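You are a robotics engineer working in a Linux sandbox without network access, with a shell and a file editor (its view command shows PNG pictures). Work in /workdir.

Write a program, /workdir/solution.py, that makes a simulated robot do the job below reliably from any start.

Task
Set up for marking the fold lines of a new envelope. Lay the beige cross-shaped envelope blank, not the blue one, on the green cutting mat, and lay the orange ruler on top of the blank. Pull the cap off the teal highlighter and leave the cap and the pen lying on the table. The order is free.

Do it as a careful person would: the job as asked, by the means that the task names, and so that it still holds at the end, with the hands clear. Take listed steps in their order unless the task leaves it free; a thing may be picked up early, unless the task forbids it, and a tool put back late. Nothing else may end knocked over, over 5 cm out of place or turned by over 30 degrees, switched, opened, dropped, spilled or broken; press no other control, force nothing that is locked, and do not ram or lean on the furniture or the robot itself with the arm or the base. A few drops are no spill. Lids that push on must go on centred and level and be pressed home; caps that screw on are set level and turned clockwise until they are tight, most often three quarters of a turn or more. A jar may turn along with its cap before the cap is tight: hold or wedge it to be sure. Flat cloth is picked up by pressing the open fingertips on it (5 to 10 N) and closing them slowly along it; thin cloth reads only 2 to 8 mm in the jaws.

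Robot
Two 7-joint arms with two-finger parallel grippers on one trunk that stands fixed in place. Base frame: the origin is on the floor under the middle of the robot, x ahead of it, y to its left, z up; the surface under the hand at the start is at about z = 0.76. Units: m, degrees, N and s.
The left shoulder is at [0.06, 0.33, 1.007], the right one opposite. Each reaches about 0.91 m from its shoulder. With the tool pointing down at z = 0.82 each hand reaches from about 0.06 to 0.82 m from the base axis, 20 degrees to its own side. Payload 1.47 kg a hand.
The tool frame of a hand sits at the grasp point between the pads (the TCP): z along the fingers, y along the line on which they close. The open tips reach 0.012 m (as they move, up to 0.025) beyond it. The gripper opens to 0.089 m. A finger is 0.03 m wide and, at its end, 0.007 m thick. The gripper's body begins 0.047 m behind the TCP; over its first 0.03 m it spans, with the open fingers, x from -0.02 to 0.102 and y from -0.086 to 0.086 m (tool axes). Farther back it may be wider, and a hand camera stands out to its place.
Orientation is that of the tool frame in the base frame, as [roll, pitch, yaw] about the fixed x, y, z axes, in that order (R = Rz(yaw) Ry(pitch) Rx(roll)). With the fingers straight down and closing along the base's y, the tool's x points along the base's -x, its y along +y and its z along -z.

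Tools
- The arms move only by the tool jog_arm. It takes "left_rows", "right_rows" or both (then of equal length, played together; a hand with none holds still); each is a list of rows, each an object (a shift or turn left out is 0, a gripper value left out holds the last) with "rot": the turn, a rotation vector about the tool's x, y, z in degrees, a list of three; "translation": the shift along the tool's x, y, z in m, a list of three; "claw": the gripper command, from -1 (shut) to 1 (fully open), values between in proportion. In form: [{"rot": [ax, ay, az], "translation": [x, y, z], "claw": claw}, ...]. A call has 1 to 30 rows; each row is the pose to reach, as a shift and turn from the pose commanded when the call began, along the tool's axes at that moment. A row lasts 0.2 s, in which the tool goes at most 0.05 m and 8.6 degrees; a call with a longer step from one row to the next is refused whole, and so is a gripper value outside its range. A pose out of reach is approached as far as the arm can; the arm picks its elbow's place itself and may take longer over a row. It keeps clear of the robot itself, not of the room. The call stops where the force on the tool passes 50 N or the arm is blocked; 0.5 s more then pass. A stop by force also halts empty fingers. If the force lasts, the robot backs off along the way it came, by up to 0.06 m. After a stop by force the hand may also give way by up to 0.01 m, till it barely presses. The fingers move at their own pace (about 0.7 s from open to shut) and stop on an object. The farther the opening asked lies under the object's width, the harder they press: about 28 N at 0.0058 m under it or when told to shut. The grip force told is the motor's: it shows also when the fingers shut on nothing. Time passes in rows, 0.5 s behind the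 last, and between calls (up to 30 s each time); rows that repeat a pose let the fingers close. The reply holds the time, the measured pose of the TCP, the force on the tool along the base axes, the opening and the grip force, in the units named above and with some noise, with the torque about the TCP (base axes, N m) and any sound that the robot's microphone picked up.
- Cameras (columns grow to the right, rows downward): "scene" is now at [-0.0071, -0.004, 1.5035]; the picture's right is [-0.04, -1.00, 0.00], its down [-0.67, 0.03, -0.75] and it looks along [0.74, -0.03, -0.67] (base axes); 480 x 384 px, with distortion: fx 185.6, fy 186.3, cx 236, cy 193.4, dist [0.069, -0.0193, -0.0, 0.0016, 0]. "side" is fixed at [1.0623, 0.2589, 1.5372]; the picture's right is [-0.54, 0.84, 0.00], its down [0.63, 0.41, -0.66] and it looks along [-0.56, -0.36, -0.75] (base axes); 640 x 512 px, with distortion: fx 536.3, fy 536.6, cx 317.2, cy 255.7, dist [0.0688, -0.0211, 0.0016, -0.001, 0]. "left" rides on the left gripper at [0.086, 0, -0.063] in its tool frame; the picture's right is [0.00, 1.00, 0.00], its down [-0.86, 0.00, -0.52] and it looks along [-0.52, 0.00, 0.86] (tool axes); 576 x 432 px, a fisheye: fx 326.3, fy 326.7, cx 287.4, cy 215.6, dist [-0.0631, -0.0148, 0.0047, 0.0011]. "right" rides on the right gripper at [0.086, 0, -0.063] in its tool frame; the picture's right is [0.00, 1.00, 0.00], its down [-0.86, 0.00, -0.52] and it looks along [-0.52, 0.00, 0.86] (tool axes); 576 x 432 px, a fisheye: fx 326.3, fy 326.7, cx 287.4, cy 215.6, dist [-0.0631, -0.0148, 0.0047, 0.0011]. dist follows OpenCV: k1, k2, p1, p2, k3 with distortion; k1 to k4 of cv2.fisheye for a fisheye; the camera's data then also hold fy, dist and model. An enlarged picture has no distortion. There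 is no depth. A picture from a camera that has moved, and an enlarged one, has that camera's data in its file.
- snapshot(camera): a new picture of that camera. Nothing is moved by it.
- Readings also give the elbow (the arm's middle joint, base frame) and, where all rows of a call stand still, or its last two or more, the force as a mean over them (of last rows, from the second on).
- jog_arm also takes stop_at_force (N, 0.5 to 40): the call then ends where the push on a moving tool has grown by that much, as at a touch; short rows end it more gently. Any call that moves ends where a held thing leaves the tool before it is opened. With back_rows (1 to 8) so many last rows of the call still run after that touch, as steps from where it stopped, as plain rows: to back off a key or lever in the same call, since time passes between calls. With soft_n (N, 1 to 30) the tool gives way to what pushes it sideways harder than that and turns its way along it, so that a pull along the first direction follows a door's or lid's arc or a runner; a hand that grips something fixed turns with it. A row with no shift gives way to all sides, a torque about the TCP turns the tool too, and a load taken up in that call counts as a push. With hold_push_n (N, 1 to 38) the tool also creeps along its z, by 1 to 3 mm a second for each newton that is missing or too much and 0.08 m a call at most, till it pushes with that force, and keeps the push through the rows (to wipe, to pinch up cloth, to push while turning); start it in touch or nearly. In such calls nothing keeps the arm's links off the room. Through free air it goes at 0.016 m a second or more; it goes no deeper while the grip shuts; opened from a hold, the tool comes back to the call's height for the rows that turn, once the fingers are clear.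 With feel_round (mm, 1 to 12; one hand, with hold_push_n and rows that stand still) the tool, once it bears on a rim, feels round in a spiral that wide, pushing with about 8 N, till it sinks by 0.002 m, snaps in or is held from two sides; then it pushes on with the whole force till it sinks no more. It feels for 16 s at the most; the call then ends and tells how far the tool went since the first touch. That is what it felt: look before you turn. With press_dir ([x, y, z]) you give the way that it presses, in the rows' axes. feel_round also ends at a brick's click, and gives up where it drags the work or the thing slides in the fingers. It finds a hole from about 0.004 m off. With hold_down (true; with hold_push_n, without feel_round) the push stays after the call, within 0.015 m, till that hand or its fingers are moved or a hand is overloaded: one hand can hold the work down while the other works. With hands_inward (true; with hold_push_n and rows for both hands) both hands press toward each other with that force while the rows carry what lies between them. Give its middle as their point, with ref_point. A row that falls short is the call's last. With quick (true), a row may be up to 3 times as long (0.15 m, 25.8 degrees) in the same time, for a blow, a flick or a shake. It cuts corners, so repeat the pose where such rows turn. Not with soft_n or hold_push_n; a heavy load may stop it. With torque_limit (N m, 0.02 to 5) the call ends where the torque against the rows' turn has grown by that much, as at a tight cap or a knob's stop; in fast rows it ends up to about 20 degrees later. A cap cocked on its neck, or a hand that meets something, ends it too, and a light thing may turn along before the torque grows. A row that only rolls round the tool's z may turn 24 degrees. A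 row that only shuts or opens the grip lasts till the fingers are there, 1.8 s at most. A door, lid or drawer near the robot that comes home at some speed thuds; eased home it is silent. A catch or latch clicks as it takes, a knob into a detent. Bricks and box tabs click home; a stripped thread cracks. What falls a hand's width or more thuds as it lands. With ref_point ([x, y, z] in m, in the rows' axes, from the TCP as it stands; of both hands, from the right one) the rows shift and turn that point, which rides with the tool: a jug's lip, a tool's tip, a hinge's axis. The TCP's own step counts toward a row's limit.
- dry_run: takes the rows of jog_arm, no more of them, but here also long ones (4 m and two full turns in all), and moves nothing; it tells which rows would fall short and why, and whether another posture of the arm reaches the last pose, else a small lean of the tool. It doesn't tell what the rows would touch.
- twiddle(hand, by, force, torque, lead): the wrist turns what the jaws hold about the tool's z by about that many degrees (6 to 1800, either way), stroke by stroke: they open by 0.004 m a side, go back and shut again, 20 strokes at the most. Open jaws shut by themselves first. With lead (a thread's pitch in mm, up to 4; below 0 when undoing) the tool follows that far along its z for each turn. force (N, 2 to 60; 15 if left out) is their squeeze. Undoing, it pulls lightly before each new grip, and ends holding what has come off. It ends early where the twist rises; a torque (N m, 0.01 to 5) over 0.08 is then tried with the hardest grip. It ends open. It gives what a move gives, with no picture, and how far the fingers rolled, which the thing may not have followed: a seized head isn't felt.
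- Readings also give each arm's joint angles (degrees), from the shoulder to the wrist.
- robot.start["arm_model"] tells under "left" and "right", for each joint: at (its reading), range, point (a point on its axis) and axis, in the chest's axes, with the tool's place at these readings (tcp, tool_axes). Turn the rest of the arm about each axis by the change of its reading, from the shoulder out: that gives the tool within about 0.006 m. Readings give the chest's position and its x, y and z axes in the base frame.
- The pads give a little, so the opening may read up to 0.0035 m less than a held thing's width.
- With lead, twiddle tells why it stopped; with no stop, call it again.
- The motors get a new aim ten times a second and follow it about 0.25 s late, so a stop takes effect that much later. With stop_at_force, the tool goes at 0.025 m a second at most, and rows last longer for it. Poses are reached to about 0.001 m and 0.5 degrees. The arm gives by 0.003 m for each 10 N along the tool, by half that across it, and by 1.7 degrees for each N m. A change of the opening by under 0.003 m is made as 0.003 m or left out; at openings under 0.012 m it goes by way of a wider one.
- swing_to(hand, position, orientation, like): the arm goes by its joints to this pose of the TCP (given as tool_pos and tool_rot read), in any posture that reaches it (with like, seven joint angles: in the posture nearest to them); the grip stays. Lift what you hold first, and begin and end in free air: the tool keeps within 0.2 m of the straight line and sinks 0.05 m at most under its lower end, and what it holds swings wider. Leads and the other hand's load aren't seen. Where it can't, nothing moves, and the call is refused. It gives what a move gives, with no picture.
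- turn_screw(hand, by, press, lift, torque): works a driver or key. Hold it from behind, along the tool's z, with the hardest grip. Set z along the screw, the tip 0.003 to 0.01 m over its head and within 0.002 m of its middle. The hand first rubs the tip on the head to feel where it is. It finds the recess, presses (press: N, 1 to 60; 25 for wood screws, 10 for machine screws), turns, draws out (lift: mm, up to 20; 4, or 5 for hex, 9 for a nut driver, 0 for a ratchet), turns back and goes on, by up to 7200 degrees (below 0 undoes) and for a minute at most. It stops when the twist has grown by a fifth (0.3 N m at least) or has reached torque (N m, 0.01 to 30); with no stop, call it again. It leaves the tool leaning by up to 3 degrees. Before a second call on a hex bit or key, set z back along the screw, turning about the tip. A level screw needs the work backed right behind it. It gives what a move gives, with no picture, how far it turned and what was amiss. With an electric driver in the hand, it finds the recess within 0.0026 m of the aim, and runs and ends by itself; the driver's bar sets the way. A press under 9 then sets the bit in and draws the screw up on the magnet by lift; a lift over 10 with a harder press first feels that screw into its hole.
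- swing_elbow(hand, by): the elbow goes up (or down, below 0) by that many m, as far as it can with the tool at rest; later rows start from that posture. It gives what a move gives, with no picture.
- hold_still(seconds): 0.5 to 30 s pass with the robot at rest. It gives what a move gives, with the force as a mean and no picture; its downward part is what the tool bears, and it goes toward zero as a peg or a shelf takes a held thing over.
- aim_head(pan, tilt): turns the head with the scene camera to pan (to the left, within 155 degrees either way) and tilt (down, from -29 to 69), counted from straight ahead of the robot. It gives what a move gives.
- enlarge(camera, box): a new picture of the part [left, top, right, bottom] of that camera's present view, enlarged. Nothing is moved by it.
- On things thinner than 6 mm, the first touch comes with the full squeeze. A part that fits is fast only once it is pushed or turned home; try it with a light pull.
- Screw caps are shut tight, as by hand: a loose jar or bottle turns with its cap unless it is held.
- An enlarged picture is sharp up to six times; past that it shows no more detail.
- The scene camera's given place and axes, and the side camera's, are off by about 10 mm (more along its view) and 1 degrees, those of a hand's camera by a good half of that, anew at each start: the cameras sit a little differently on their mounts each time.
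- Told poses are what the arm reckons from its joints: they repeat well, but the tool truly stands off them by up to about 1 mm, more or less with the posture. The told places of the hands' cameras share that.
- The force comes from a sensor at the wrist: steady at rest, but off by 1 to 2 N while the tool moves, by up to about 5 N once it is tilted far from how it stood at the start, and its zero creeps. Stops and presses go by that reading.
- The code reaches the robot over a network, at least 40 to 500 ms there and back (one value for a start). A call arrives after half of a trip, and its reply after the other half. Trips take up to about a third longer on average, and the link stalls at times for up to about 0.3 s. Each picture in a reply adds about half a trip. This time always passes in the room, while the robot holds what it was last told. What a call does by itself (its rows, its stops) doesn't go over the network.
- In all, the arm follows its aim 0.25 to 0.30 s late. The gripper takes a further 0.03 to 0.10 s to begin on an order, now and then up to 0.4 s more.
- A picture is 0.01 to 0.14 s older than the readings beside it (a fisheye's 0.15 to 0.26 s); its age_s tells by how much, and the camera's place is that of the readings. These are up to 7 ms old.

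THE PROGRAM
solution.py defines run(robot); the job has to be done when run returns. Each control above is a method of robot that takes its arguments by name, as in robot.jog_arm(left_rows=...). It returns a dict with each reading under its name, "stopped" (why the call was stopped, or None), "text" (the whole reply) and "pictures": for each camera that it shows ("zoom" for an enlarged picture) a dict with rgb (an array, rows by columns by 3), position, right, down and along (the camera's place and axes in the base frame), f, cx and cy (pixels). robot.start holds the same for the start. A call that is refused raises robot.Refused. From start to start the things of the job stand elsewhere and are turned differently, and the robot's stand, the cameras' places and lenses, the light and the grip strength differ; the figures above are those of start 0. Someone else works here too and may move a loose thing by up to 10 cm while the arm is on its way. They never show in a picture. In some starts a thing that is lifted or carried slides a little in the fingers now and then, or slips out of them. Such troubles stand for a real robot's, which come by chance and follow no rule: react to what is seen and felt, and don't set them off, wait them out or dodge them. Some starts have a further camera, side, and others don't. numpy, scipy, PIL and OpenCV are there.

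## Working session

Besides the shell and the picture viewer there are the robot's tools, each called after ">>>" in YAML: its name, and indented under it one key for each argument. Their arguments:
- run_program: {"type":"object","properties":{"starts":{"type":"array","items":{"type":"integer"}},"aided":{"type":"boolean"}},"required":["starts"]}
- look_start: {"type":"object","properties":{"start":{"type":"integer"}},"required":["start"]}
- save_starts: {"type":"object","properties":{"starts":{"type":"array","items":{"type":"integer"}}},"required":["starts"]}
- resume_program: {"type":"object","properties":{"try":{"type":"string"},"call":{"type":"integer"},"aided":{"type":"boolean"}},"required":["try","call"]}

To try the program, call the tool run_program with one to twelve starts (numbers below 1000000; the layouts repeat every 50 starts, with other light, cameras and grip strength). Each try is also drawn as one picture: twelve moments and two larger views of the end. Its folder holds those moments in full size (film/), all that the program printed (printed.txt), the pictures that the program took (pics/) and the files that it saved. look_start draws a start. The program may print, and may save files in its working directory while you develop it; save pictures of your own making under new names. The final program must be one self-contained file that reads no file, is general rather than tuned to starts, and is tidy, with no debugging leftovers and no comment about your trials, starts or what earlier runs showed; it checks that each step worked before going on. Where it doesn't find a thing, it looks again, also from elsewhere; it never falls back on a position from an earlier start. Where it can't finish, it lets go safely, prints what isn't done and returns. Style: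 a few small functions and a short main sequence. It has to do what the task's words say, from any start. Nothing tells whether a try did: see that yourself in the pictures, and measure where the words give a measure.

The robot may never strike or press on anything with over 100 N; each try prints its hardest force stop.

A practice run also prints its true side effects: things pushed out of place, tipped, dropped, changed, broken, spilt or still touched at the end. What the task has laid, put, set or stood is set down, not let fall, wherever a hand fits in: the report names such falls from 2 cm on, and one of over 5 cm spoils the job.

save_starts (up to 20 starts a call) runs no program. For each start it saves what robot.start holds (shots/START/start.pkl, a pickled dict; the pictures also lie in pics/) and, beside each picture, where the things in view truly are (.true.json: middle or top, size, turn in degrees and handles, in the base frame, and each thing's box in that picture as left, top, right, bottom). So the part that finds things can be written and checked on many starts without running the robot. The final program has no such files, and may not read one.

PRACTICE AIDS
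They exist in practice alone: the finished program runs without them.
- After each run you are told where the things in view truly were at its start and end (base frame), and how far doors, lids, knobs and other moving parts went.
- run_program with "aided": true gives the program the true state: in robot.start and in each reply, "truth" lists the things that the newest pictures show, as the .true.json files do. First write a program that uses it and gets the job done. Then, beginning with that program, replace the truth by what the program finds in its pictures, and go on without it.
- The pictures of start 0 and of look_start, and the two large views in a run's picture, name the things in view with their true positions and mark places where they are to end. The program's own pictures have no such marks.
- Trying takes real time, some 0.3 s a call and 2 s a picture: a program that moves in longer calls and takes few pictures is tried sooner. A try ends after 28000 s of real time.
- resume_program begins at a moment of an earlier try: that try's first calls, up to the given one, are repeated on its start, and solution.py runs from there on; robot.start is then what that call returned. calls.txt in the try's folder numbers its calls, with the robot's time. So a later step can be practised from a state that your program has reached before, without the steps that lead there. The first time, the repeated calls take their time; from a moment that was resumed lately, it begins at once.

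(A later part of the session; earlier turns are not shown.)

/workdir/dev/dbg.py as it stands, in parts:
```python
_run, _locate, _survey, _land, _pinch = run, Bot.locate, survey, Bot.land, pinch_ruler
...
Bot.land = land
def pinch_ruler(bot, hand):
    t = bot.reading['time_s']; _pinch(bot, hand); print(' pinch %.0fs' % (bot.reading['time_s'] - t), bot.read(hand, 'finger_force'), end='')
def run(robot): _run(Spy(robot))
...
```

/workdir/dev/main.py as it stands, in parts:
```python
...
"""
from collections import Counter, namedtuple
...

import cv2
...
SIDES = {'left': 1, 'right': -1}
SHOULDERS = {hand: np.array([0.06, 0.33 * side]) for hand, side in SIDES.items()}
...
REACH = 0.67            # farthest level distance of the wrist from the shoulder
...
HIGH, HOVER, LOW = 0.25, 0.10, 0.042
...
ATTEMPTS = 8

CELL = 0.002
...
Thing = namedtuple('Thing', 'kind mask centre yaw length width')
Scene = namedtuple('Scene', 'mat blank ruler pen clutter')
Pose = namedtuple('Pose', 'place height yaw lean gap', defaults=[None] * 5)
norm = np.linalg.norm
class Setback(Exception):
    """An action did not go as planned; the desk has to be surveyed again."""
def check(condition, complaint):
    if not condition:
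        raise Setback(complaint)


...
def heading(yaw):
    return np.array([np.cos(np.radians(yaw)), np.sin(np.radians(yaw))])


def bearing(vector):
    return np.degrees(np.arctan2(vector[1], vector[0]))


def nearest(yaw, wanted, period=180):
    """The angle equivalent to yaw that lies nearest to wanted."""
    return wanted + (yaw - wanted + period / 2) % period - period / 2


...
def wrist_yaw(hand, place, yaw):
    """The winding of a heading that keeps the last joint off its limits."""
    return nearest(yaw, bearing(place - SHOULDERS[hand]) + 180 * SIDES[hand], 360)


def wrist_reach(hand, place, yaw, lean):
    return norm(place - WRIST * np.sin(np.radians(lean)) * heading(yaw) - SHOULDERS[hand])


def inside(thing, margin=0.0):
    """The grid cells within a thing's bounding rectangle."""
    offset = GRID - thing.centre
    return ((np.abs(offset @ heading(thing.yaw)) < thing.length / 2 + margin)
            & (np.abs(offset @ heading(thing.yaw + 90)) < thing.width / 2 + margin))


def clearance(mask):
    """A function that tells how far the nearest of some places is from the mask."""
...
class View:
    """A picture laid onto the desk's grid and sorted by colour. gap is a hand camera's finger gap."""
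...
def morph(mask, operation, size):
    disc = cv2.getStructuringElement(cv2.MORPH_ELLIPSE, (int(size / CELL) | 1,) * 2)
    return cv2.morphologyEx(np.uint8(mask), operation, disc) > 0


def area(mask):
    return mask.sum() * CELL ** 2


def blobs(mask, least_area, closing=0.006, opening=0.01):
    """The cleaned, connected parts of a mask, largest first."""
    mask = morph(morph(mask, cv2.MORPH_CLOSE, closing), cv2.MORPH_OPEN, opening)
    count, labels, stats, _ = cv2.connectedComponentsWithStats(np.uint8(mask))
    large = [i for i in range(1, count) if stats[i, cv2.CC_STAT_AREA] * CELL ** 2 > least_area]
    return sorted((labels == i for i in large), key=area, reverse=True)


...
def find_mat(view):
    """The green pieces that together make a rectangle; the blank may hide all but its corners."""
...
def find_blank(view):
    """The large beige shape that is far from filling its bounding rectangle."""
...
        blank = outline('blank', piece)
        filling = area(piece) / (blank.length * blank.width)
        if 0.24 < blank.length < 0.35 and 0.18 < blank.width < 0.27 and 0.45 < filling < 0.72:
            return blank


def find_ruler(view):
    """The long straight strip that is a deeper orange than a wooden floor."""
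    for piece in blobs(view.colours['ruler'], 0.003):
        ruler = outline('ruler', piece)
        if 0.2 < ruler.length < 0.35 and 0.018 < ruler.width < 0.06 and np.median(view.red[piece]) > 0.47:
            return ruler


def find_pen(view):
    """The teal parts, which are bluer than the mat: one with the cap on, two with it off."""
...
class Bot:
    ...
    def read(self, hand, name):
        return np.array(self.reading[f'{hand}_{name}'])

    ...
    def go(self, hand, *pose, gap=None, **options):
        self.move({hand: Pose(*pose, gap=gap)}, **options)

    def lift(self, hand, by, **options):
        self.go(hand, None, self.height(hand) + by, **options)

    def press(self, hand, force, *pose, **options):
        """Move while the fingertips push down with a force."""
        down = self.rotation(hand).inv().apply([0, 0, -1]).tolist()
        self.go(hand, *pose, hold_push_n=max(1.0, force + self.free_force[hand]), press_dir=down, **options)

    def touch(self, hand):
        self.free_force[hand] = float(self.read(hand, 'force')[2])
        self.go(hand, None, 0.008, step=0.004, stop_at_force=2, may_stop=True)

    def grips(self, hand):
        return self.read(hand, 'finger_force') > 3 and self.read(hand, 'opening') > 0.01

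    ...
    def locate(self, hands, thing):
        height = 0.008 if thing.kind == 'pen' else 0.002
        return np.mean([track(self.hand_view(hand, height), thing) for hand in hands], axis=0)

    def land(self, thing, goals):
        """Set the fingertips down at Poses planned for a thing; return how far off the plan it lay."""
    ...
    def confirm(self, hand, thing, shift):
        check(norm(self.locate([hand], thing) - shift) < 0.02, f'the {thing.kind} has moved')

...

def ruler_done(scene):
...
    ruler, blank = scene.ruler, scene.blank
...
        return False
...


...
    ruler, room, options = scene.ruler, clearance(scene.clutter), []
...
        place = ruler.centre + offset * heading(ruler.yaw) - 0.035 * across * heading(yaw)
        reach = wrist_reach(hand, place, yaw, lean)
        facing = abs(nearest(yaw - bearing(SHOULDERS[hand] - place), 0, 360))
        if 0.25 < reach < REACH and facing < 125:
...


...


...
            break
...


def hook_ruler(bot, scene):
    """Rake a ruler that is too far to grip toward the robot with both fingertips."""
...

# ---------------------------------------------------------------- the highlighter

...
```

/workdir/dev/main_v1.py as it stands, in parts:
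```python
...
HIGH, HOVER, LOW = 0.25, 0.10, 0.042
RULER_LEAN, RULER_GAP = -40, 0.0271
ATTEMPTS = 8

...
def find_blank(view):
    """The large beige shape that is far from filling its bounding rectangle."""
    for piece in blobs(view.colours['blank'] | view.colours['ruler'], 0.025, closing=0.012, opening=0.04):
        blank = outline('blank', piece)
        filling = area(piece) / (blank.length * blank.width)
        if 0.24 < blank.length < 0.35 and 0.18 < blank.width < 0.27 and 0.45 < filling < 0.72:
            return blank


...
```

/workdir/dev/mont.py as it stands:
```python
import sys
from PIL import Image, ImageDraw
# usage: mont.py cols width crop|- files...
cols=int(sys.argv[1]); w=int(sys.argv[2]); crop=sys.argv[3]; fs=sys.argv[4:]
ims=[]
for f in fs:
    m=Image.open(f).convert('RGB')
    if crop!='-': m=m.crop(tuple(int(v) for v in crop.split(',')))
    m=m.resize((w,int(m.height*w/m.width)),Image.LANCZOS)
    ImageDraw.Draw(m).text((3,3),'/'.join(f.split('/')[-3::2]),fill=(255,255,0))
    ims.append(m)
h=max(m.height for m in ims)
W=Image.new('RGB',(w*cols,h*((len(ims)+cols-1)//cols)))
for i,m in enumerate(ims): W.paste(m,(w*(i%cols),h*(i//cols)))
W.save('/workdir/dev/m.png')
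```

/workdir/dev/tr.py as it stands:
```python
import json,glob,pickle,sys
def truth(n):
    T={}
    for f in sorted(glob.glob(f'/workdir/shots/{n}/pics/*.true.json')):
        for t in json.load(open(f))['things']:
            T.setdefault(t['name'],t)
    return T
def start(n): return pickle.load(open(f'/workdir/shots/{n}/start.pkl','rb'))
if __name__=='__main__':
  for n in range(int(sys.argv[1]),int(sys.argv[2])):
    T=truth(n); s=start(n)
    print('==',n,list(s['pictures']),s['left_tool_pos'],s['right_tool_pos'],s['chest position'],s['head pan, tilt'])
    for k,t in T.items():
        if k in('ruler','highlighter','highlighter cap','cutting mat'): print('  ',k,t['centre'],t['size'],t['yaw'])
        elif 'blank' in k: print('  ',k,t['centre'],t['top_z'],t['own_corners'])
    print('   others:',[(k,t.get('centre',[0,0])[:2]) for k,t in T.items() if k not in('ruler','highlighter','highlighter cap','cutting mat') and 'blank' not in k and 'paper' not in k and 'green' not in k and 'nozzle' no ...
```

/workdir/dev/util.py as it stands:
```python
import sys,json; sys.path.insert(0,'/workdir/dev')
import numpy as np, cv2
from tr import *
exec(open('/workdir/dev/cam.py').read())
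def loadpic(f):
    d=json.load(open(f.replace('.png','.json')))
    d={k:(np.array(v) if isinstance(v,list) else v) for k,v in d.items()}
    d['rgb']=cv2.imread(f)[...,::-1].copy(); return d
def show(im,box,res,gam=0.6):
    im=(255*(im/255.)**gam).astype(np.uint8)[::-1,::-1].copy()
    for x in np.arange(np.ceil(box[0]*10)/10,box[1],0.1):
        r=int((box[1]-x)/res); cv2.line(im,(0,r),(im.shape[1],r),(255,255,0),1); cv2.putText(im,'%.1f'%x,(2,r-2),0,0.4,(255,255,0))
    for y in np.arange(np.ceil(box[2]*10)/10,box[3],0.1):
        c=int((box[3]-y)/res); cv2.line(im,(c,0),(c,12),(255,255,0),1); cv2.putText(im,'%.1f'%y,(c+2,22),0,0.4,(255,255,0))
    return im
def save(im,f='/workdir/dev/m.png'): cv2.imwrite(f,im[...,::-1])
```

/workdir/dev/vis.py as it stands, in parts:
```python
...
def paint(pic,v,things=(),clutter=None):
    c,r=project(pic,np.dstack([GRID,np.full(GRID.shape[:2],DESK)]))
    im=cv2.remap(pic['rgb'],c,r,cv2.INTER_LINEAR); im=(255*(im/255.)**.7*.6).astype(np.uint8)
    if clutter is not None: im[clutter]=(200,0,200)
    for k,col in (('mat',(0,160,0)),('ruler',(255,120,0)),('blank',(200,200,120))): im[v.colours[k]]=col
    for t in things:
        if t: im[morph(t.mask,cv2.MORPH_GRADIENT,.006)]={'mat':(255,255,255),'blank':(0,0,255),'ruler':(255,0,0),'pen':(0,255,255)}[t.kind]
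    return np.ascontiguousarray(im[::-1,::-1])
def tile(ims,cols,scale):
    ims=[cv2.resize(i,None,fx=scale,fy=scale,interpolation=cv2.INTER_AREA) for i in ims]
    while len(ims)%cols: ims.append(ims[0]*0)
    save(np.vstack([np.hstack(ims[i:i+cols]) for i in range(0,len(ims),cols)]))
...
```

```bash
cd /workdir; cp dev/main.py dev/main_v1.py; python - <<'EOF'
s = open('dev/main.py').read()
a = s.index("def ruler_done(scene):"); b = s.index("# ---------------------------------------------------------------- the highlighter")
new = '''def ruler_done(scene):
    """The ruler's middle is near the blank's, and most of its length lies on the blank."""
    ruler, blank = scene.ruler, scene.blank
    if not (ruler and blank):
        return False
    return norm(ruler.centre - blank.centre) < 0.035 and area(ruler.mask & blank.mask) > 0.65 * area(ruler.mask)


def choose_pose(scene, across):
    """The hand and Pose, along or across the ruler, that best keeps near its middle and off the clutter."""
    ruler, room, options = scene.ruler, clearance(scene.clutter), []
    leans = (-35, -45, -55) if across else (-40, -20)
    for hand, turn, lean, offset in product(SIDES, (0, 180), leans, np.arange(-4, 5) * 0.03):
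        yaw = ruler.yaw + 90 * across + turn
        place = ruler.centre + offset * heading(ruler.yaw) - 0.035 * across * heading(yaw)
        reach = wrist_reach(hand, place, yaw, lean)
        facing = abs(nearest(yaw - bearing(SHOULDERS[hand] - place), 0, 360))
        if 0.25 < reach < REACH and facing < 125:
            low_part = place + np.outer(np.linspace(-0.02, TALLEST * np.tan(np.radians(-lean)), 6), heading(yaw))
            cost = 10 * max(0.08 - room(low_part), 0) + abs(offset) + 0.1 * reach + 0.02 * leans.index(lean)
            options.append((cost, hand, Pose(place, None, wrist_yaw(hand, place, yaw), lean, 0.066)))
    return min(options, key=lambda option: option[0])[1:] if options else (None, None)


def balanced(ruler, pose):
    return pose is not None and norm(pose.place - ruler.centre) < 0.04


def needed_pull(scene, direction):
    """The shift in a direction after which the ruler can be taken by its middle."""
    for distance in np.arange(0.02, 0.13, 0.02):
        moved = scene.ruler._replace(centre=scene.ruler.centre + distance * heading(direction))
        if balanced(moved, choose_pose(scene._replace(ruler=moved), False)[1]):
            break
    return (distance + 0.015) * heading(direction)


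def hook_ruler(bot, scene):
    """Rake a ruler that is too far to grip toward the robot with both fingertips."""
    hand, pose = choose_pose(scene, True)
    check(hand, 'the ruler is out of reach')
    bot.land(scene.ruler, {hand: pose})
    bot.press(hand, 3.5, bot.place(hand) + 0.025 * heading(pose.yaw) + needed_pull(scene, pose.yaw), step=0.012)


def pinch_ruler(bot, hand, on_paper):
    """Take the ruler by its thin edges. The grip must be light, or the pads ride up its bevels."""
    for gap in np.linspace(0.066, 0.0315, 9 if on_paper else 5)[1:]:
        bot.press(hand, 3, gap=gap, wait=2, may_stop=True)
        if on_paper:
            bot.lift(hand, 0.005)
            bot.touch(hand)
    for force, gap in [(12, 0.027), (12, 0.027), (7, 0.0273), (12, 0.0267)] * 2:
        bot.press(hand, force, gap=0.0315, wait=3, may_stop=True)
        bot.press(hand, force, gap=gap, wait=1, may_stop=True)
        if bot.grips(hand):
            bot.lift(hand, 0.012, step=0.005)
            if bot.grips(hand):
                return
            bot.go(hand, gap=0.035)
            bot.touch(hand)
    raise Setback('the fingers found no hold on the ruler')


def lay_ruler(bot, scene, attempt):
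    ruler, blank = scene.ruler, scene.blank
    check(ruler and blank, 'the ruler or the blank was not found')
    hand, pose = choose_pose(scene, False)
    if not hand:
        return hook_ruler(bot, scene)
    shift = bot.land(ruler, {hand: pose})
    bot.confirm(hand, ruler, shift)
    pinch_ruler(bot, hand, clearance(blank.mask)([pose.place]) < 0.045)
    if balanced(ruler, pose):
        yaw = nearest(blank.yaw, 180 * SIDES[hand])
        goal = blank.centre + (pose.place - ruler.centre) @ heading(pose.yaw) * heading(yaw)
        bot.lift(hand, 0.012, step=0.005)
        bot.go(hand, goal + shift, step=0.02)
        check(bot.grips(hand), 'the ruler slipped out')
        bot.go(hand, None, None, yaw, turn=4)
        bot.go(hand, goal + bot.locate([hand], blank), step=0.01)
    else:
        bot.go(hand, bot.place(hand) + needed_pull(scene, bearing(blank.centre - ruler.centre)), step=0.015)
    check(bot.grips(hand), 'the ruler slipped out')
    bot.touch(hand)


'''
s = s[:a] + new + s[b:]
s = s.replace("from collections import Counter, namedtuple\n", "from collections import Counter, namedtuple\nfrom itertools import product\n")
s = s.replace("RULER_LEAN, RULER_GAP = -40, 0.0271\n", "TALLEST = 0.21          # the hand keeps aside from other things up to this height\n")
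s = s.replace('''    for piece in blobs(view.colours['blank'] | view.colours['ruler'], 0.025, closing=0.012, opening=0.04):
''', '''    beige = view.colours['blank']
    covered = view.colours['ruler'] & morph(beige, cv2.MORPH_CLOSE, 0.05)
    for piece in blobs(beige | covered, 0.025, closing=0.012, opening=0.04):
''')
open('dev/main.py', 'w').write(s)
EOF
cat > dev/t4.py <<'EOF'
import sys,glob; sys.path.insert(0,'/workdir/dev')
from vis import *
f=sorted(glob.glob('/workdir/runs/016_start8/pics/*zoom.png'))
v=View(loadpic(f[2])); th=[find_mat(v),find_blank(v),find_ruler(v)]+find_pen(v)
cl=morph(morph(v.bright, cv2.MORPH_CLOSE, 0.008), cv2.MORPH_OPEN, 0.024)
for t in th: cl&=~inside(t,.008)
M0=th[0].centre
tile([paint(loadpic(f[2]),v,th,cl)],1,1)
for n in range(40):
    T=truth(n); M=np.array(T['green mat']['top'][:2]) if 'green mat' in T else np.array(T['cutting mat']['centre'][:2])
    d=np.round((M-M0)/CELL).astype(int); c=np.roll(cl,d,(0,1))
    r=Thing('ruler',None,np.array(T['ruler']['centre'][:2]),nearest(T['ruler']['yaw'],0),.31,.028)
    B=M+[.283,-.34]; out=[]
    for k in range(4):
        sc=Scene(None,None,r,None,c); h,p=choose_pose(sc,False); kind='P'
        if not h: h,p=choose_pose(sc,True); kind='H'
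        if not h: out.append('NONE'); break
        pts=p.place+np.outer(np.linspace(0,.247*np.sin(np.radians(-p.lean)),6),heading(p.yaw))
        out.append('%s%s o%.2f y%d l%d b%.2f'%(kind,h[0],(p.place-r.centre)@heading(r.yaw),p.yaw,p.lean,norm(pts-B,axis=1).min()))
        if kind=='P' and balanced(r,p): break
        pull=needed_pull(sc,p.yaw if kind=='H' else bearing(M-r.centre)); out[-1]+=' pull%.2f'%norm(pull)
        r=r._replace(centre=r.centre+pull)
    print(n,(r.centre-M).round(2),round(r.yaw),' > '.join(out))
EOF
python dev/t4.py
```

```text
0 [ 0.19 -0.1 ] -88 Hr o0.03 y-178 l-45 b0.21 pull0.14 > Pr o0.00 y-88 l-40 b0.12
1 [ 0.26 -0.02] -70 Pl o-0.09 y110 l-20 b0.40 pull0.06 > Pl o0.00 y110 l-20 b0.32
2 [ 0.34 -0.14] 10 Pr o0.00 y-170 l-40 b0.19
3 [ 0.24 -0.06] -68 Pl o0.00 y112 l-40 b0.28
4 [ 0.25 -0.11] -53 Pl o0.00 y127 l-40 b0.23
5 [ 0.23 -0.05] -87 Hr o0.09 y-177 l-45 b0.20 pull0.11 > Pr o0.00 y-87 l-40 b0.14
6 [ 0.34 -0.2 ] -5 Pr o0.00 y-185 l-40 b0.14
7 [ 0.24 -0.23] -6 Pr o0.00 y-186 l-40 b0.12
8 [ 0.24 -0.13] 39 Pr o0.00 y-141 l-40 b0.18
9 [ 0.19 -0.17] -6 Pr o0.00 y-186 l-40 b0.19
10 [ 0.21 -0.08] 73 Pr o0.00 y-106 l-40 b0.16
11 [ 0.26 -0.03] 51 Pr o0.00 y-128 l-40 b0.22
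12 [ 0.3  -0.05] 58 Pr o0.00 y-122 l-40 b0.17
13 [ 0.31 -0.08] 73 Pr o-0.09 y-107 l-40 b0.02 pull0.03 > Pr o0.00 y-107 l-40 b0.11
14 [ 0.21 -0.23] 0 Pr o0.00 y-179 l-40 b0.13
15 [ 0.23 -0.22] 14 Pr o0.00 y-166 l-40 b0.13
16 [ 0.21 -0.22] 23 Pr o0.00 y-157 l-40 b0.14
17 [ 0.21 -0.07] 75 Pr o0.00 y-105 l-40 b0.16
18 [ 0.24 -0.09] 54 Pr o0.00 y-126 l-40 b0.18
19 [ 0.24 -0.08] 39 Pr o0.00 y-141 l-40 b0.23
20 [ 0.36 -0.16] 21 Pr o0.00 y-159 l-40 b0.14
21 [ 0.33 -0.2 ] 13 Pr o0.00 y-166 l-40 b0.12
22 [ 0.26 -0.13] 72 Pr o0.00 y-108 l-40 b0.09
23 [ 0.35 -0.1 ] -15 Pr o-0.06 y-194 l-40 b0.25 pull0.06 > Pr o0.00 y-195 l-40 b0.25
24 [ 0.26 -0.23] 0 Pr o-0.12 y-180 l-40 b0.12 pull0.06 > Pr o0.00 y-179 l-40 b0.11
25 [ 0.26 -0.11] 88 Pr o-0.03 y-92 l-20 b0.12
26 [ 0.39 -0.2 ] -20 Pr o0.00 y-200 l-40 b0.17
27 [ 0.26 -0.01] -47 Pl o0.00 y133 l-40 b0.33
28 [ 0.19 -0.07] 89 Pr o0.00 y-90 l-40 b0.15
29 [ 0.31 -0.08] 7 Pr o0.00 y-172 l-40 b0.25
30 [ 0.23 -0.03] 52 Pr o0.00 y-128 l-40 b0.24
31 [ 0.25 -0.09] 35 Pr o0.00 y-145 l-40 b0.23
32 [ 0.25 -0.1 ] -56 Pl o0.00 y124 l-40 b0.24
33 [ 0.16 -0.16] 6 Pr o0.00 y-174 l-40 b0.21
34 [ 0.26 -0.07] 86 Pr o-0.09 y-94 l-40 b0.02 pull0.04 > Pr o0.00 y-94 l-40 b0.12
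35 [ 0.24 -0.2 ] 17 Pr o0.00 y-163 l-40 b0.15
36 [ 0.26 -0.04] -76 Pl o-0.12 y104 l-20 b0.41 pull0.04 > Pl o-0.06 y104 l-20 b0.36 pull0.04 > Pl o0.00 y104 l-20 b0.31
37 [ 0.26 -0.08] -56 Pl o0.00 y124 l-40 b0.26
38 [ 0.24 -0.08] -69 Pl o0.00 y111 l-40 b0.26
39 [ 0.36 -0.16] 20 Pr o0.00 y-160 l-40 b0.15
```

View /workdir/dev/m.png

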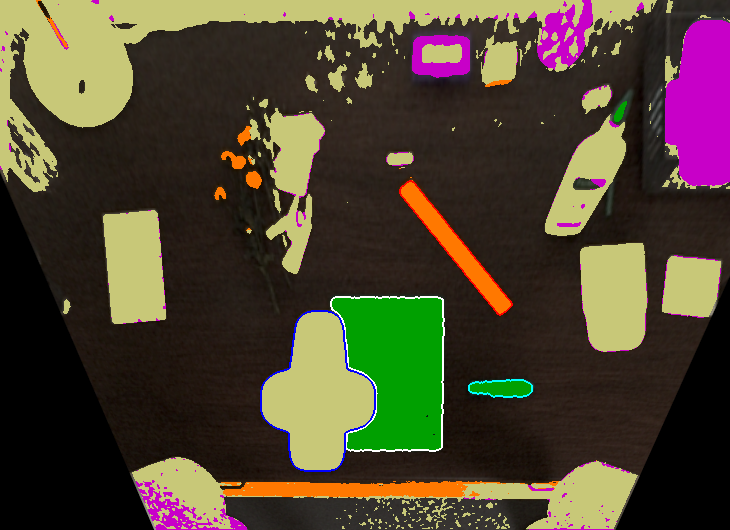

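```bash
cd /workdir; python - <<'EOF'
s = open('dev/main.py').read()
a = s.index("def choose_pose(scene, across):"); b = s.index("def pinch_ruler(")
new = '''def plan_ruler(scene):
    """The best way to the ruler that is in reach and off the clutter: (way, hand, Pose).

    The ways: carry it by its middle, drag it nearer by an end, or rake it nearer from its far edge.
    """
    ruler, room, options = scene.ruler, clearance(scene.clutter), []
    for hand, turn, offset in product(SIDES, (0, 90, 180, 270), np.arange(-4, 5) * 0.03):
        way = 'rake' if turn % 180 else 'carry' if abs(offset) < 0.04 else 'drag'
        yaw = ruler.yaw + turn
        place = ruler.centre + offset * heading(ruler.yaw) - 0.035 * (way == 'rake') * heading(yaw)
        facing = abs(nearest(yaw - bearing(SHOULDERS[hand] - place), 0, 360))
        for rank, lean in enumerate((-35, -45, -55) if way == 'rake' else (-40, -20)):
            reach = wrist_reach(hand, place, yaw, lean)
            if 0.25 < reach < REACH and facing < 125:
                low_part = place + np.outer(np.linspace(-0.02, TALLEST * np.tan(np.radians(-lean)), 6), heading(yaw))
                cost = 10 * max(0.08 - room(low_part), 0) + abs(offset) + 0.15 * (way == 'rake') + 0.1 * reach + 0.02 * rank
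                options.append((cost, way, hand, Pose(place, None, wrist_yaw(hand, place, yaw), lean, 0.066)))
    return min(options, key=lambda option: option[0])[1:] if options else (None, None, None)


def needed_pull(scene, direction):
    """The shift in a direction after which the ruler can be carried by its middle."""
    for distance in np.arange(0.02, 0.13, 0.02):
        moved = scene.ruler._replace(centre=scene.ruler.centre + distance * heading(direction))
        if plan_ruler(scene._replace(ruler=moved))[0] == 'carry':
            break
    return (distance + 0.02) * heading(direction)


'''
s = s[:a] + new + s[b:]
a = s.index("def lay_ruler("); b = s.index("# ---------------------------------------------------------------- the highlighter")
new = '''def carry_ruler(bot, hand, blank, offset, shift):
    """Bring the ruler, held at an offset from its middle, low over the blank and in line with it."""
    yaw = nearest(blank.yaw, 180 * SIDES[hand])
    goal = blank.centre + offset * heading(yaw)
    bot.lift(hand, 0.012, step=0.005)
    bot.go(hand, goal + shift, step=0.02)
    check(bot.grips(hand), 'the ruler slipped out')
    bot.go(hand, None, None, yaw, turn=4)
    bot.go(hand, goal + bot.locate([hand], blank), step=0.01)


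def lay_ruler(bot, scene, attempt):
    ruler, blank = scene.ruler, scene.blank
    check(ruler and blank, 'the ruler or the blank was not found')
    way, hand, pose = plan_ruler(scene)
    check(way, 'the ruler is out of reach')
    shift = bot.land(ruler, {hand: pose})
    if way == 'rake':
        return bot.press(hand, 3.5, bot.place(hand) + 0.02 * heading(pose.yaw) + needed_pull(scene, pose.yaw), step=0.012)
    bot.confirm(hand, ruler, shift)
    pinch_ruler(bot, hand, clearance(blank.mask)([pose.place]) < 0.045)
    if way == 'carry':
        carry_ruler(bot, hand, blank, (pose.place - ruler.centre) @ heading(pose.yaw), shift)
    else:
        bot.go(hand, bot.place(hand) + needed_pull(scene, bearing(blank.centre - ruler.centre)), step=0.015)
    check(bot.grips(hand), 'the ruler slipped out')
    bot.touch(hand)


'''
s = s[:a] + new + s[b:]
open('dev/main.py', 'w').write(s)
t = open('dev/t4.py').read()
a = t.index("        sc=Scene"); b = t.index("        if not h: out")
t = t[:a] + "        sc=Scene(None,None,r,None,c); kind,h,p=plan_ruler(sc)\n" + t[b:]
t = t.replace("kind=='P' and balanced(r,p)", "kind=='carry'").replace("kind=='H'", "kind=='rake'").replace("'%s%s o", "'%s-%s o")
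t = t.replace("    print(n,", "    if len(out)>1 or 'l-20' in out[0]: print(n,")
open('dev/t4.py', 'w').write(t)
d = open('dev/dbg.py').read()
d = d.replace("def pinch_ruler(bot, hand):", "def pinch_ruler(bot, hand, p):").replace("_pinch(bot, hand);", "_pinch(bot, hand, p);")
open('dev/dbg.py', 'w').write(d)
EOF
python dev/t4.py; cat dev/main.py dev/dbg.py > solution.py
```

```text
0 [ 0.19 -0.1 ] -88 rake-r o0.03 y-178 l-45 b0.21 pull0.14 > carry-r o0.00 y-88 l-40 b0.12
1 [ 0.26 -0.05] -70 rake-l o-0.06 y200 l-35 b0.34 pull0.06 > carry-l o0.03 y110 l-40 b0.27
5 [ 0.23 -0.05] -87 rake-r o0.09 y-177 l-45 b0.20 pull0.12 > carry-r o0.00 y-87 l-40 b0.14
13 [ 0.29 -0.07] 73 rake-r o-0.03 y-197 l-45 b0.23 pull0.06 > carry-r o0.00 y-107 l-40 b0.13
23 [ 0.34 -0.1 ] -15 drag-r o-0.06 y-194 l-40 b0.25 pull0.06 > carry-r o0.00 y-194 l-40 b0.25
24 [ 0.26 -0.23] 0 drag-r o-0.12 y-180 l-40 b0.12 pull0.06 > carry-r o0.00 y-180 l-40 b0.11
25 [ 0.26 -0.11] 88 carry-r o-0.03 y-92 l-20 b0.12
34 [ 0.25 -0.07] 86 rake-r o-0.00 y-184 l-35 b0.27 pull0.04 > carry-r o0.00 y-93 l-40 b0.12
36 [ 0.25 -0.06] -76 rake-l o-0.09 y194 l-35 b0.37 pull0.08 > carry-l o0.00 y104 l-20 b0.28
```

>>> run_program:
  starts: [13,1,5,25]
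  aided: true

```text
start 13: the program ran to its end; ended at 162 s after 91 calls; force stops 0; side effects: none; picture: runs/023_start13/film.png
truly, at the start (base frame, m): envelope blank middle [0.454, 0.317, 0.761], its own corners [[0.325, 0.388, 0.76], [0.307, 0.304, 0.76], [0.592, 0.25, 0.765], [0.607, 0.322, 0.765]], 100% lying open; green mat top [0.45, 0.051, 0.762], turned 0.0 degrees; ruler middle [0.793, -0.037, 0.761], turned 73.0 degrees; highlighter middle [0.42, -0.18, 0.768], turned -89.0 degrees; highlighter cap middle [0.419, -0.133, 0.769], turned 91.0 degrees; glue nozzle middle [0.733, -0.29, 0.935], turned to 0.0 degrees (shut 0.0, open 180.0); finished envelope middle [0.617, -0.391, 0.761], its own corners [[0.505, -0.356, 0.76], [0.511, -0.442, 0.76], [0.594, -0.43, 0.761], [0.589, -0.356, 0.761]], 52% lying open; glue bottle middle [0.733, -0.29, 0.842], turned -90.0 degrees; right table drawer middle [0.437, -0.32, 0.664], slid to 0.0 (shut 0.0, open 0.31); cutting mat middle [0.45, 0.05, 0.761], turned 0.0 degrees; invitation card middle [0.62, -0.54, 0.76], its own corners [[0.573, -0.486, 0.76], [0.563, -0.583, 0.76], [0.666, -0.594, 0.76], [0.677, -0.497, 0.76]], 100% lying open; bone folder middle [0.825, -0.325, 0.763], turned -8.0 degrees; long thin paper wedge middle [0.697, 0.219, 0.76], its own corners [[0.653, 0.242, 0.76], [0.649, 0.229, 0.76], [0.744, 0.201, 0.76], [0.743, 0.205, 0.76]], 100% lying open; long wide paper wedge middle [0.71, 0.226, 0.76], its own corners [[0.666, 0.258, 0.761], [0.653, 0.244, 0.76], [0.76, 0.201, 0.761], [0.666, 0.258, 0.761]], 100% lying open; pencil middle [0.84, -0.382, 0.764], turned -4.0 degrees; paper scrap middle [0.729, 0.242, 0.76], its own corners [[0.722, 0.246, 0.76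], [0.714, 0.237, 0.76], [0.74, 0.243, 0.76], [0.74, 0.243, 0.76]], 100% lying open
truly, at the end (base frame, m): envelope blank middle [0.448, 0.048, 0.763], its own corners [[0.306, 0.09, 0.763], [0.307, 0.004, 0.763], [0.597, 0.012, 0.763], [0.597, 0.085, 0.763]], 100% lying open; green mat top [0.45, 0.05, 0.762], turned 0.0 degrees; ruler middle [0.453, 0.048, 0.764], turned 1.0 degrees; highlighter middle [0.422, -0.241, 0.768], turned -88.0 degrees; left table drawer middle [0.437, 0.42, 0.664], slid to 0.0 (shut 0.0, open 0.31); invitation card middle [0.62, -0.54, 0.76], its own corners [[0.573, -0.486, 0.76], [0.563, -0.583, 0.76], [0.666, -0.594, 0.76], [0.677, -0.497, 0.76]], 100% lying open; finished envelope middle [0.617, -0.391, 0.761], its own corners [[0.505, -0.356, 0.76], [0.511, -0.442, 0.76], [0.594, -0.43, 0.761], [0.589, -0.356, 0.761]], 52% lying open; right table drawer middle [0.437, -0.32, 0.664], slid to 0.0 (shut 0.0, open 0.31); letter middle [0.66, 0.55, 0.76], its own corners [[0.551, 0.593, 0.76], [0.56, 0.488, 0.76], [0.769, 0.507, 0.76], [0.76, 0.611, 0.76]], 100% lying open; blank paper label middle [0.63, -0.65, 0.76], its own corners [[0.597, -0.662, 0.76], [0.656, -0.673, 0.76], [0.662, -0.638, 0.76], [0.603, -0.628, 0.76]], 100% lying open; glue nozzle middle [0.733, -0.29, 0.935], turned to 0.0 degrees (shut 0.0, open 180.0); highlighter cap middle [0.418, -0.133, 0.769], turned 93.0 degrees
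truly, parts that move: glue nozzle turns from 0 (shut) to 180 (open) degrees: 0 at the start, 0 to 0 on the way, 0 at the end; right table drawer slides from 0 (shut) to 310 (open) mm: 0 at the start, 0 to 0 on the way, 0 at the end; left table drawer slides from 0 (shut) to 310 (open) mm: 0 at the start, 0 to 0 on the way, 0 at the end; ink pad lid turns from 0 (shut) to 125 (open) degrees: -0 at the start, -0 to -0 on the way, -0 at the end

t8 m442,61,0 b449,328,-10 r787,-21,73 p417,-163,-88
 m[8, -6]e[0, 4]  land {'l': ([-16, 23], 80, 0)} b[10, -12]e[5, -1] b[10, -10]e[5, 1]
t40 m443,60,1 b409,197,0 r787,-21,73 p417,-163,-88
  land {'l': ([-19, -69], 90, 0)} b[8, -12]e[3, 0] b[6, -14]e[0, -2]
t62 m443,61,1 b445,58,1 r788,-21,73 p417,-163,-88
  land {'r': ([25, -39], -197, -45)} r[20, -18]e[15, -2]
t83 m443,61,1 b445,58,1 r746,-9,73 p417,-164,-88
  land {'r': ([0, 0], -107, -40)} r[6, -10]e[0, 6] r[4, -16]e[-2, 0] pinch 10s 7.3 b[14, -12]e[11, -1]
t133 m443,61,0 b444,59,1 r448,59,2 p417,-163,-88
  land {'l': ([-2, 48], 272, 20), 'r': ([2, -48], -268, 20)} p[2, -2]e[-1, 6] p[4, -18]e[1, -10]
t160 m443,61,1 b444,59,1 r448,59,2 p421,-249,-87 p415,-125,-81
All done.

start 1: the program ran to its end; ended at 157 s after 97 calls; force stops 0; side effects: none; picture: runs/023_start1/film.png
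truly, at the start (base frame, m): envelope blank middle [0.454, 0.317, 0.761], its own corners [[0.325, 0.388, 0.76], [0.307, 0.304, 0.76], [0.592, 0.25, 0.765], [0.607, 0.322, 0.765]], 100% lying open; green mat top [0.45, 0.051, 0.762], turned 0.0 degrees; ruler middle [0.769, 0.025, 0.761], turned 110.0 degrees; highlighter middle [0.42, -0.18, 0.768], turned -89.0 degrees; highlighter cap middle [0.419, -0.133, 0.769], turned 91.0 degrees; cutting mat middle [0.45, 0.05, 0.761], turned 0.0 degrees; glue nozzle middle [0.733, -0.29, 0.935], turned to 0.0 degrees (shut 0.0, open 180.0); long thin paper wedge middle [0.697, 0.219, 0.76], its own corners [[0.653, 0.242, 0.76], [0.649, 0.229, 0.76], [0.744, 0.201, 0.76], [0.743, 0.205, 0.76]], 100% lying open; glue bottle middle [0.733, -0.29, 0.842], turned -90.0 degrees; right table drawer middle [0.437, -0.32, 0.664], slid to 0.0 (shut 0.0, open 0.31); long wide paper wedge middle [0.71, 0.226, 0.76], its own corners [[0.666, 0.258, 0.761], [0.653, 0.244, 0.76], [0.76, 0.201, 0.761], [0.666, 0.258, 0.761]], 100% lying open; finished envelope middle [0.617, -0.391, 0.761], its own corners [[0.505, -0.356, 0.76], [0.511, -0.442, 0.76], [0.594, -0.43, 0.761], [0.589, -0.356, 0.761]], 52% lying open; paper scrap middle [0.729, 0.242, 0.76], its own corners [[0.722, 0.246, 0.76], [0.714, 0.237, 0.76], [0.74, 0.243, 0.76], [0.74, 0.243, 0.76]], 100% lying open; paper strip middle [0.731, 0.234, 0.76], its own corners [[0.703, 0.234, 0.76], [0.703, 0.234, 0.76], [0.754, 0.234, 0.76], [0.738, 0.241, 0.76]], 100% lying open; paper strip middle [0.736, 0.266, 0.76], its own corners [[0.716, 0.283, 0.76], [0.743, 0.242, 0.76], [0.758, 0.251, 0.76], [0.727, 0.289, 0.76]], 100% lying open; paper scrap middle [0.758, 0.222, 0.76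], its own corners [[0.747, 0.224, 0.76], [0.753, 0.216, 0.76], [0.753, 0.216, 0.76], [0.766, 0.224, 0.76]], 100% lying open
truly, at the end (base frame, m): envelope blank middle [0.447, 0.045, 0.763], its own corners [[0.305, 0.088, 0.763], [0.305, 0.002, 0.763], [0.595, 0.007, 0.763], [0.596, 0.081, 0.763]], 100% lying open; green mat top [0.45, 0.05, 0.762], turned 0.0 degrees; ruler middle [0.451, 0.043, 0.764], turned 179.0 degrees; highlighter middle [0.421, -0.242, 0.768], turned -91.0 degrees; left table drawer middle [0.437, 0.42, 0.664], slid to 0.0 (shut 0.0, open 0.31); invitation card middle [0.62, -0.54, 0.76], its own corners [[0.573, -0.486, 0.76], [0.563, -0.583, 0.76], [0.666, -0.594, 0.76], [0.677, -0.497, 0.76]], 100% lying open; finished envelope middle [0.617, -0.391, 0.761], its own corners [[0.505, -0.356, 0.76], [0.511, -0.442, 0.76], [0.594, -0.43, 0.761], [0.589, -0.356, 0.761]], 52% lying open; right table drawer middle [0.437, -0.32, 0.664], slid to 0.0 (shut 0.0, open 0.31); letter middle [0.66, 0.55, 0.76], its own corners [[0.551, 0.593, 0.76], [0.56, 0.488, 0.76], [0.769, 0.507, 0.76], [0.76, 0.611, 0.76]], 100% lying open; blank paper label middle [0.63, -0.65, 0.76], its own corners [[0.597, -0.662, 0.76], [0.656, -0.673, 0.76], [0.662, -0.638, 0.76], [0.603, -0.628, 0.76]], 100% lying open; glue nozzle middle [0.733, -0.29, 0.935], turned to 0.0 degrees (shut 0.0, open 180.0); highlighter cap middle [0.421, -0.134, 0.769], turned 90.0 degrees
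truly, parts that move: glue nozzle turns from 0 (shut) to 180 (open) degrees: 0 at the start, 0 to 0 on the way, 0 at the end; right table drawer slides from 0 (shut) to 310 (open) mm: 0 at the start, 0 to 0 on the way, 0 at the end; left table drawer slides from 0 (shut) to 310 (open) mm: 0 at the start, 0 to 0 on the way, 0 at the end

t8 m449,62,1 b456,333,-10 r771,41,-70 p422,-164,-89
 m[-6, -12]e[-7, -1]  land {'l': ([-17, 24], 80, 0)} b[-4, -20]e[-2, -4] b[0, -14]e[1, 2]
t38 m449,61,1 b413,203,0 r771,41,-70 p422,-164,-89
  land {'l': ([-19, -70], 90, 0)} b[-2, -18]e[0, -2] b[-2, -18]e[-1, -2]
t58 m449,61,0 b450,57,1 r771,41,-70 p423,-165,-89
  land {'l': ([2, 97], 200, -35)} r[6, -12]e[8, 4]
t78 m449,61,1 b450,57,1 r726,22,-65 p422,-165,-89
  land {'l': ([13, -27], 115, -40)} r[-6, -16]e[-5, -1] r[-6, -18]e[-5, -3] pinch 17s 13.0 b[2, -16]e[5, -4]
t129 m449,62,1 b450,56,1 r452,55,0 p422,-165,-89
  land {'l': ([-1, 48], 271, 20), 'r': ([1, -48], -269, 20)} p[0, 2]e[3, 8] p[-4, -10]e[-1, -4]
t156 m449,61,0 b450,56,1 r452,55,0 p424,-252,88 p423,-126,86
All done.

start 5: the program ran to its end; ended at 194 s after 122 calls; force stops 0; side effects: none; picture: runs/023_start5/film.png
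truly, at the start (base frame, m): envelope blank middle [0.454, 0.317, 0.761], its own corners [[0.325, 0.388, 0.76], [0.307, 0.304, 0.76], [0.592, 0.25, 0.765], [0.607, 0.322, 0.765]], 100% lying open; green mat top [0.45, 0.051, 0.762], turned 0.0 degrees; ruler middle [0.797, 0.004, 0.761], turned -87.0 degrees; highlighter middle [0.42, -0.18, 0.768], turned -89.0 degrees; long thin paper wedge middle [0.697, 0.219, 0.76], its own corners [[0.653, 0.242, 0.76], [0.649, 0.229, 0.76], [0.744, 0.201, 0.76], [0.743, 0.205, 0.76]], 100% lying open; long wide paper wedge middle [0.71, 0.226, 0.76], its own corners [[0.666, 0.258, 0.761], [0.653, 0.244, 0.76], [0.76, 0.201, 0.761], [0.666, 0.258, 0.761]], 100% lying open; highlighter cap middle [0.419, -0.133, 0.769], turned 91.0 degrees; paper scrap middle [0.729, 0.242, 0.76], its own corners [[0.722, 0.246, 0.76], [0.714, 0.237, 0.76], [0.74, 0.243, 0.76], [0.74, 0.243, 0.76]], 100% lying open; paper strip middle [0.736, 0.266, 0.76], its own corners [[0.716, 0.283, 0.76], [0.743, 0.242, 0.76], [0.758, 0.251, 0.76], [0.727, 0.289, 0.76]], 100% lying open; paper strip middle [0.731, 0.234, 0.76], its own corners [[0.703, 0.234, 0.76], [0.703, 0.234, 0.76], [0.754, 0.234, 0.76], [0.738, 0.241, 0.76]], 100% lying open; paper scrap middle [0.731, 0.222, 0.76], its own corners [[0.725, 0.226, 0.76], [0.725, 0.226, 0.76], [0.733, 0.217, 0.76], [0.733, 0.228, 0.76]], 100% lying open; paper scrap middle [0.758, 0.222, 0.76], its own corners [[0.747, 0.224, 0.76], [0.753, 0.216, 0.76], [0.753, 0.216, 0.76], [0.766, 0.224, 0.76]], 100% lying open; short paper wedge middle [0.772, 0.235, 0.76], its own corners [[0.754, 0.248, 0.76], [0.742, 0.237, 0.761], [0.796, 0.227, 0.761], [0.754, 0.248, 0.76]], 100% lying open; chrysanthemum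 spray middle [0.716, 0.326, 0.782], turned -90.0 degrees; paper strip middle [0.779, 0.205, 0.76], its own corners [[0.762, 0.21, 0.76], [0.76, 0.201, 0.76], [0.796, 0.202, 0.76], [0.796, 0.207, 0.76]], 100% lying open; chrysanthemum spray middle [0.737, 0.297, 0.78], turned -90.0 degrees
truly, at the end (base frame, m): envelope blank middle [0.444, 0.044, 0.763], its own corners [[0.302, 0.086, 0.763], [0.303, 0.0, 0.763], [0.593, 0.008, 0.763], [0.593, 0.082, 0.763]], 100% lying open; green mat top [0.45, 0.05, 0.762], turned 0.0 degrees; ruler middle [0.452, 0.047, 0.764], turned 179.0 degrees; highlighter middle [0.418, -0.243, 0.768], turned -89.0 degrees; left table drawer middle [0.437, 0.42, 0.664], slid to 0.0 (shut 0.0, open 0.31); invitation card middle [0.62, -0.54, 0.76], its own corners [[0.573, -0.486, 0.76], [0.563, -0.583, 0.76], [0.666, -0.594, 0.76], [0.677, -0.497, 0.76]], 100% lying open; finished envelope middle [0.617, -0.391, 0.761], its own corners [[0.505, -0.356, 0.76], [0.511, -0.442, 0.76], [0.594, -0.43, 0.761], [0.589, -0.356, 0.761]], 52% lying open; right table drawer middle [0.437, -0.32, 0.664], slid to 0.0 (shut 0.0, open 0.31); letter middle [0.66, 0.55, 0.76], its own corners [[0.551, 0.593, 0.76], [0.56, 0.488, 0.76], [0.769, 0.507, 0.76], [0.76, 0.611, 0.76]], 100% lying open; blank paper label middle [0.63, -0.65, 0.76], its own corners [[0.597, -0.662, 0.76], [0.656, -0.673, 0.76], [0.662, -0.638, 0.76], [0.603, -0.628, 0.76]], 100% lying open; glue nozzle middle [0.733, -0.29, 0.935], turned to 0.0 degrees (shut 0.0, open 180.0); highlighter cap middle [0.417, -0.134, 0.769], turned 91.0 degrees
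truly, parts that move: left table drawer slides from 0 (shut) to 310 (open) mm: 0 at the start, 0 to 0 on the way, 0 at the end; right table drawer slides from 0 (shut) to 310 (open) mm: 0 at the start, 0 to 0 on the way, 0 at the end; glue nozzle turns from 0 (shut) to 180 (open) degrees: 0 at the start, 0 to 0 on the way, 0 at the end; ink pad lid turns from 0 (shut) to 125 (open) degrees: -0 at the start, -0 to -0 on the way, -0 at the end

t10 m440,33,0 b451,299,-12 r787,-17,-87 p411,-189,-89
 m[16, 20]e[6, 2]  land {'l': ([-16, 24], 78, 0)} b[14, 16]e[11, -2] b[12, 16]e[9, -2]Setback while laying the blank on the mat: the blank caught on the edge of the mat

t38 m440,33,-1 b410,278,-1 r787,-17,-87 p411,-189,-90
 m[14, 20]e[4, 2]  land {'l': ([-19, 21], 89, 0)} b[14, 16]e[9, 0] b[14, 16]e[9, 0]
t67 m439,32,0 b409,164,-1 r787,-17,-87 p411,-189,-89
  land {'l': ([-19, -69], 89, 0)} b[14, 12]e[8, -4] b[12, 12]e[6, -3]
t89 m440,34,-1 b438,31,0 r787,-17,-87 p411,-189,-90
  land {'r': ([35, 2], -177, -45)} r[8, -2]e[-2, -23]
t112 m440,34,-1 b438,31,0 r673,-22,-88 p411,-189,-90
  land {'r': ([0, 0], -88, -40)} r[8, 26]e[-3, 6] r[8, 24]e[-3, 4] pinch 17s 4.8 b[20, 18]e[13, 2]
t167 m440,33,0 b436,29,0 r443,31,-2 p411,-189,-89
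  land {'l': ([-1, 48], 271, 20), 'r': ([1, -48], -269, 20)} p[4, 20]e[-5, 2] p[8, 14]e[-1, -4]
t192 m440,34,-1 b437,28,0 r443,31,-2 p407,-278,89 p409,-151,-87
All done.

start 25: the program ran to its end; ended at 233 s after 133 calls; force stops 0; side effects: none; picture: runs/023_start25/film.png
truly, at the start (base frame, m): envelope blank middle [0.454, 0.317, 0.761], its own corners [[0.325, 0.388, 0.76], [0.307, 0.304, 0.76], [0.592, 0.25, 0.765], [0.607, 0.322, 0.765]], 100% lying open; green mat top [0.45, 0.051, 0.762], turned 0.0 degrees; ruler middle [0.71, -0.055, 0.761], turned 88.0 degrees; highlighter middle [0.42, -0.18, 0.768], turned -89.0 degrees; glue nozzle middle [0.733, -0.29, 0.935], turned to 0.0 degrees (shut 0.0, open 180.0); glue bottle middle [0.733, -0.29, 0.842], turned -90.0 degrees; finished envelope middle [0.617, -0.391, 0.761], its own corners [[0.505, -0.356, 0.76], [0.511, -0.442, 0.76], [0.594, -0.43, 0.761], [0.589, -0.356, 0.761]], 52% lying open; highlighter cap middle [0.419, -0.133, 0.769], turned 91.0 degrees; cutting mat middle [0.45, 0.05, 0.761], turned 0.0 degrees; bone folder middle [0.825, -0.325, 0.763], turned -8.0 degrees; right table drawer middle [0.437, -0.32, 0.664], slid to 0.0 (shut 0.0, open 0.31); pencil middle [0.84, -0.382, 0.764], turned -4.0 degrees; invitation card middle [0.62, -0.54, 0.76], its own corners [[0.573, -0.486, 0.76], [0.563, -0.583, 0.76], [0.666, -0.594, 0.76], [0.677, -0.497, 0.76]], 100% lying open; long thin paper wedge middle [0.697, 0.219, 0.76], its own corners [[0.653, 0.242, 0.76], [0.649, 0.229, 0.76], [0.744, 0.201, 0.76], [0.743, 0.205, 0.76]], 100% lying open; long wide paper wedge middle [0.71, 0.226, 0.76], its own corners [[0.666, 0.258, 0.761], [0.653, 0.244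, 0.76], [0.76, 0.201, 0.761], [0.666, 0.258, 0.761]], 100% lying open; paper scrap middle [0.731, 0.222, 0.76], its own corners [[0.725, 0.226, 0.76], [0.725, 0.226, 0.76], [0.733, 0.217, 0.76], [0.733, 0.228, 0.76]], 100% lying open
truly, at the end (base frame, m): envelope blank middle [0.449, 0.045, 0.763], its own corners [[0.307, 0.088, 0.763], [0.307, 0.002, 0.763], [0.597, 0.009, 0.763], [0.597, 0.082, 0.763]], 100% lying open; green mat top [0.45, 0.051, 0.762], turned 0.0 degrees; ruler middle [0.458, 0.042, 0.764], turned 0.0 degrees; highlighter middle [0.421, -0.242, 0.768], turned -89.0 degrees; left table drawer middle [0.437, 0.42, 0.664], slid to 0.0 (shut 0.0, open 0.31); invitation card middle [0.62, -0.54, 0.76], its own corners [[0.573, -0.486, 0.76], [0.563, -0.583, 0.76], [0.666, -0.594, 0.76], [0.677, -0.497, 0.76]], 100% lying open; finished envelope middle [0.617, -0.391, 0.761], its own corners [[0.505, -0.356, 0.76], [0.511, -0.442, 0.76], [0.594, -0.43, 0.761], [0.589, -0.356, 0.761]], 52% lying open; right table drawer middle [0.437, -0.32, 0.664], slid to 0.0 (shut 0.0, open 0.31); letter middle [0.66, 0.55, 0.76], its own corners [[0.551, 0.593, 0.76], [0.56, 0.488, 0.76], [0.769, 0.507, 0.76], [0.76, 0.611, 0.76]], 100% lying open; blank paper label middle [0.63, -0.65, 0.76], its own corners [[0.597, -0.662, 0.76], [0.656, -0.673, 0.76], [0.662, -0.638, 0.76], [0.603, -0.628, 0.76]], 100% lying open; glue nozzle middle [0.733, -0.29, 0.935], turned to 0.0 degrees (shut 0.0, open 180.0); highlighter cap middle [0.417, -0.134, 0.769], turned 92.0 degrees
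truly, parts that move: glue nozzle turns from 0 (shut) to 180 (open) degrees: 0 at the start, 0 to 0 on the way, 0 at the end; right table drawer slides from 0 (shut) to 310 (open) mm: 0 at the start, 0 to 0 on the way, 0 at the end; left table drawer slides from 0 (shut) to 310 (open) mm: 0 at the start, 0 to 0 on the way, 0 at the end

t12 m447,52,1 b451,319,-10 r712,-50,89 p424,-172,-88
 m[10, 6]e[7, 7]  land {'l': ([-16, 23], 80, 0)} b[14, 2]e[11, 4] b[12, 4]e[9, 6]
t44 m447,50,1 b411,184,0 r712,-50,89 p424,-172,-88
  land {'l': ([-19, -69], 90, 0)} b[8, 2]e[6, 5] b[6, 0]e[3, 4]
t65 m447,52,1 b450,48,1 r712,-50,89 p424,-173,-88
  land {'r': ([-1, -60], -91, -20)} r[-2, 12]e[0, 17] r[-2, -10]e[0, -5]Setback while laying the ruler on the blank: the ruler has moved

t84 m447,52,1 b450,48,1 r712,-50,89 p424,-173,-88
  land {'r': ([-1, -60], -91, -20)} r[-2, 10]e[0, 15] r[-2, -14]e[0, -9]Setback while laying the ruler on the blank: the ruler has moved

t104 m447,52,1 b450,48,1 r712,-50,89 p424,-173,-88
  land {'r': ([-1, -60], -91, -20)} r[-2, 12]e[0, 17] r[-2, -10]e[0, -5]Setback while laying the ruler on the blank: the ruler has moved

t124 m447,52,1 b450,48,1 r712,-50,89 p424,-173,-88
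  land {'r': ([-1, -60], -91, -20)} r[-2, 10]e[0, 15] r[-2, -8]e[0, -3] pinch 10s 13.0
t156 m447,52,1 b450,48,1 r674,-36,89 p424,-173,-88
  land {'r': ([0, 0], -91, -40)} r[0, -8]e[1, -3] r[0, -20]e[1, -15] pinch 10s 6.1 b[4, -6]e[5, -4]
t201 m447,52,1 b450,48,1 r458,44,1 p424,-172,-88
  land {'l': ([-2, 49], 272, 20), 'r': ([2, -49], -268, 20)} p[-6, -4]e[-2, -5] p[-4, -4]e[0, -5]
t231 m447,52,1 b450,48,1 r458,45,1 p427,-261,-89 p419,-135,-89
All done.
```

```bash
cd /workdir; ls runs/023_start5/pics/*zoom.png | head -6; python dev/mont.py 2 620 - $(ls runs/023_start5/pics/*zoom.png | sed -n 2,5p)
```

```text
runs/023_start5/pics/008_zoom.png
runs/023_start5/pics/026_zoom.png
runs/023_start5/pics/033_zoom.png
runs/023_start5/pics/051_zoom.png
runs/023_start5/pics/059_zoom.png
runs/023_start5/pics/075_zoom.png
```

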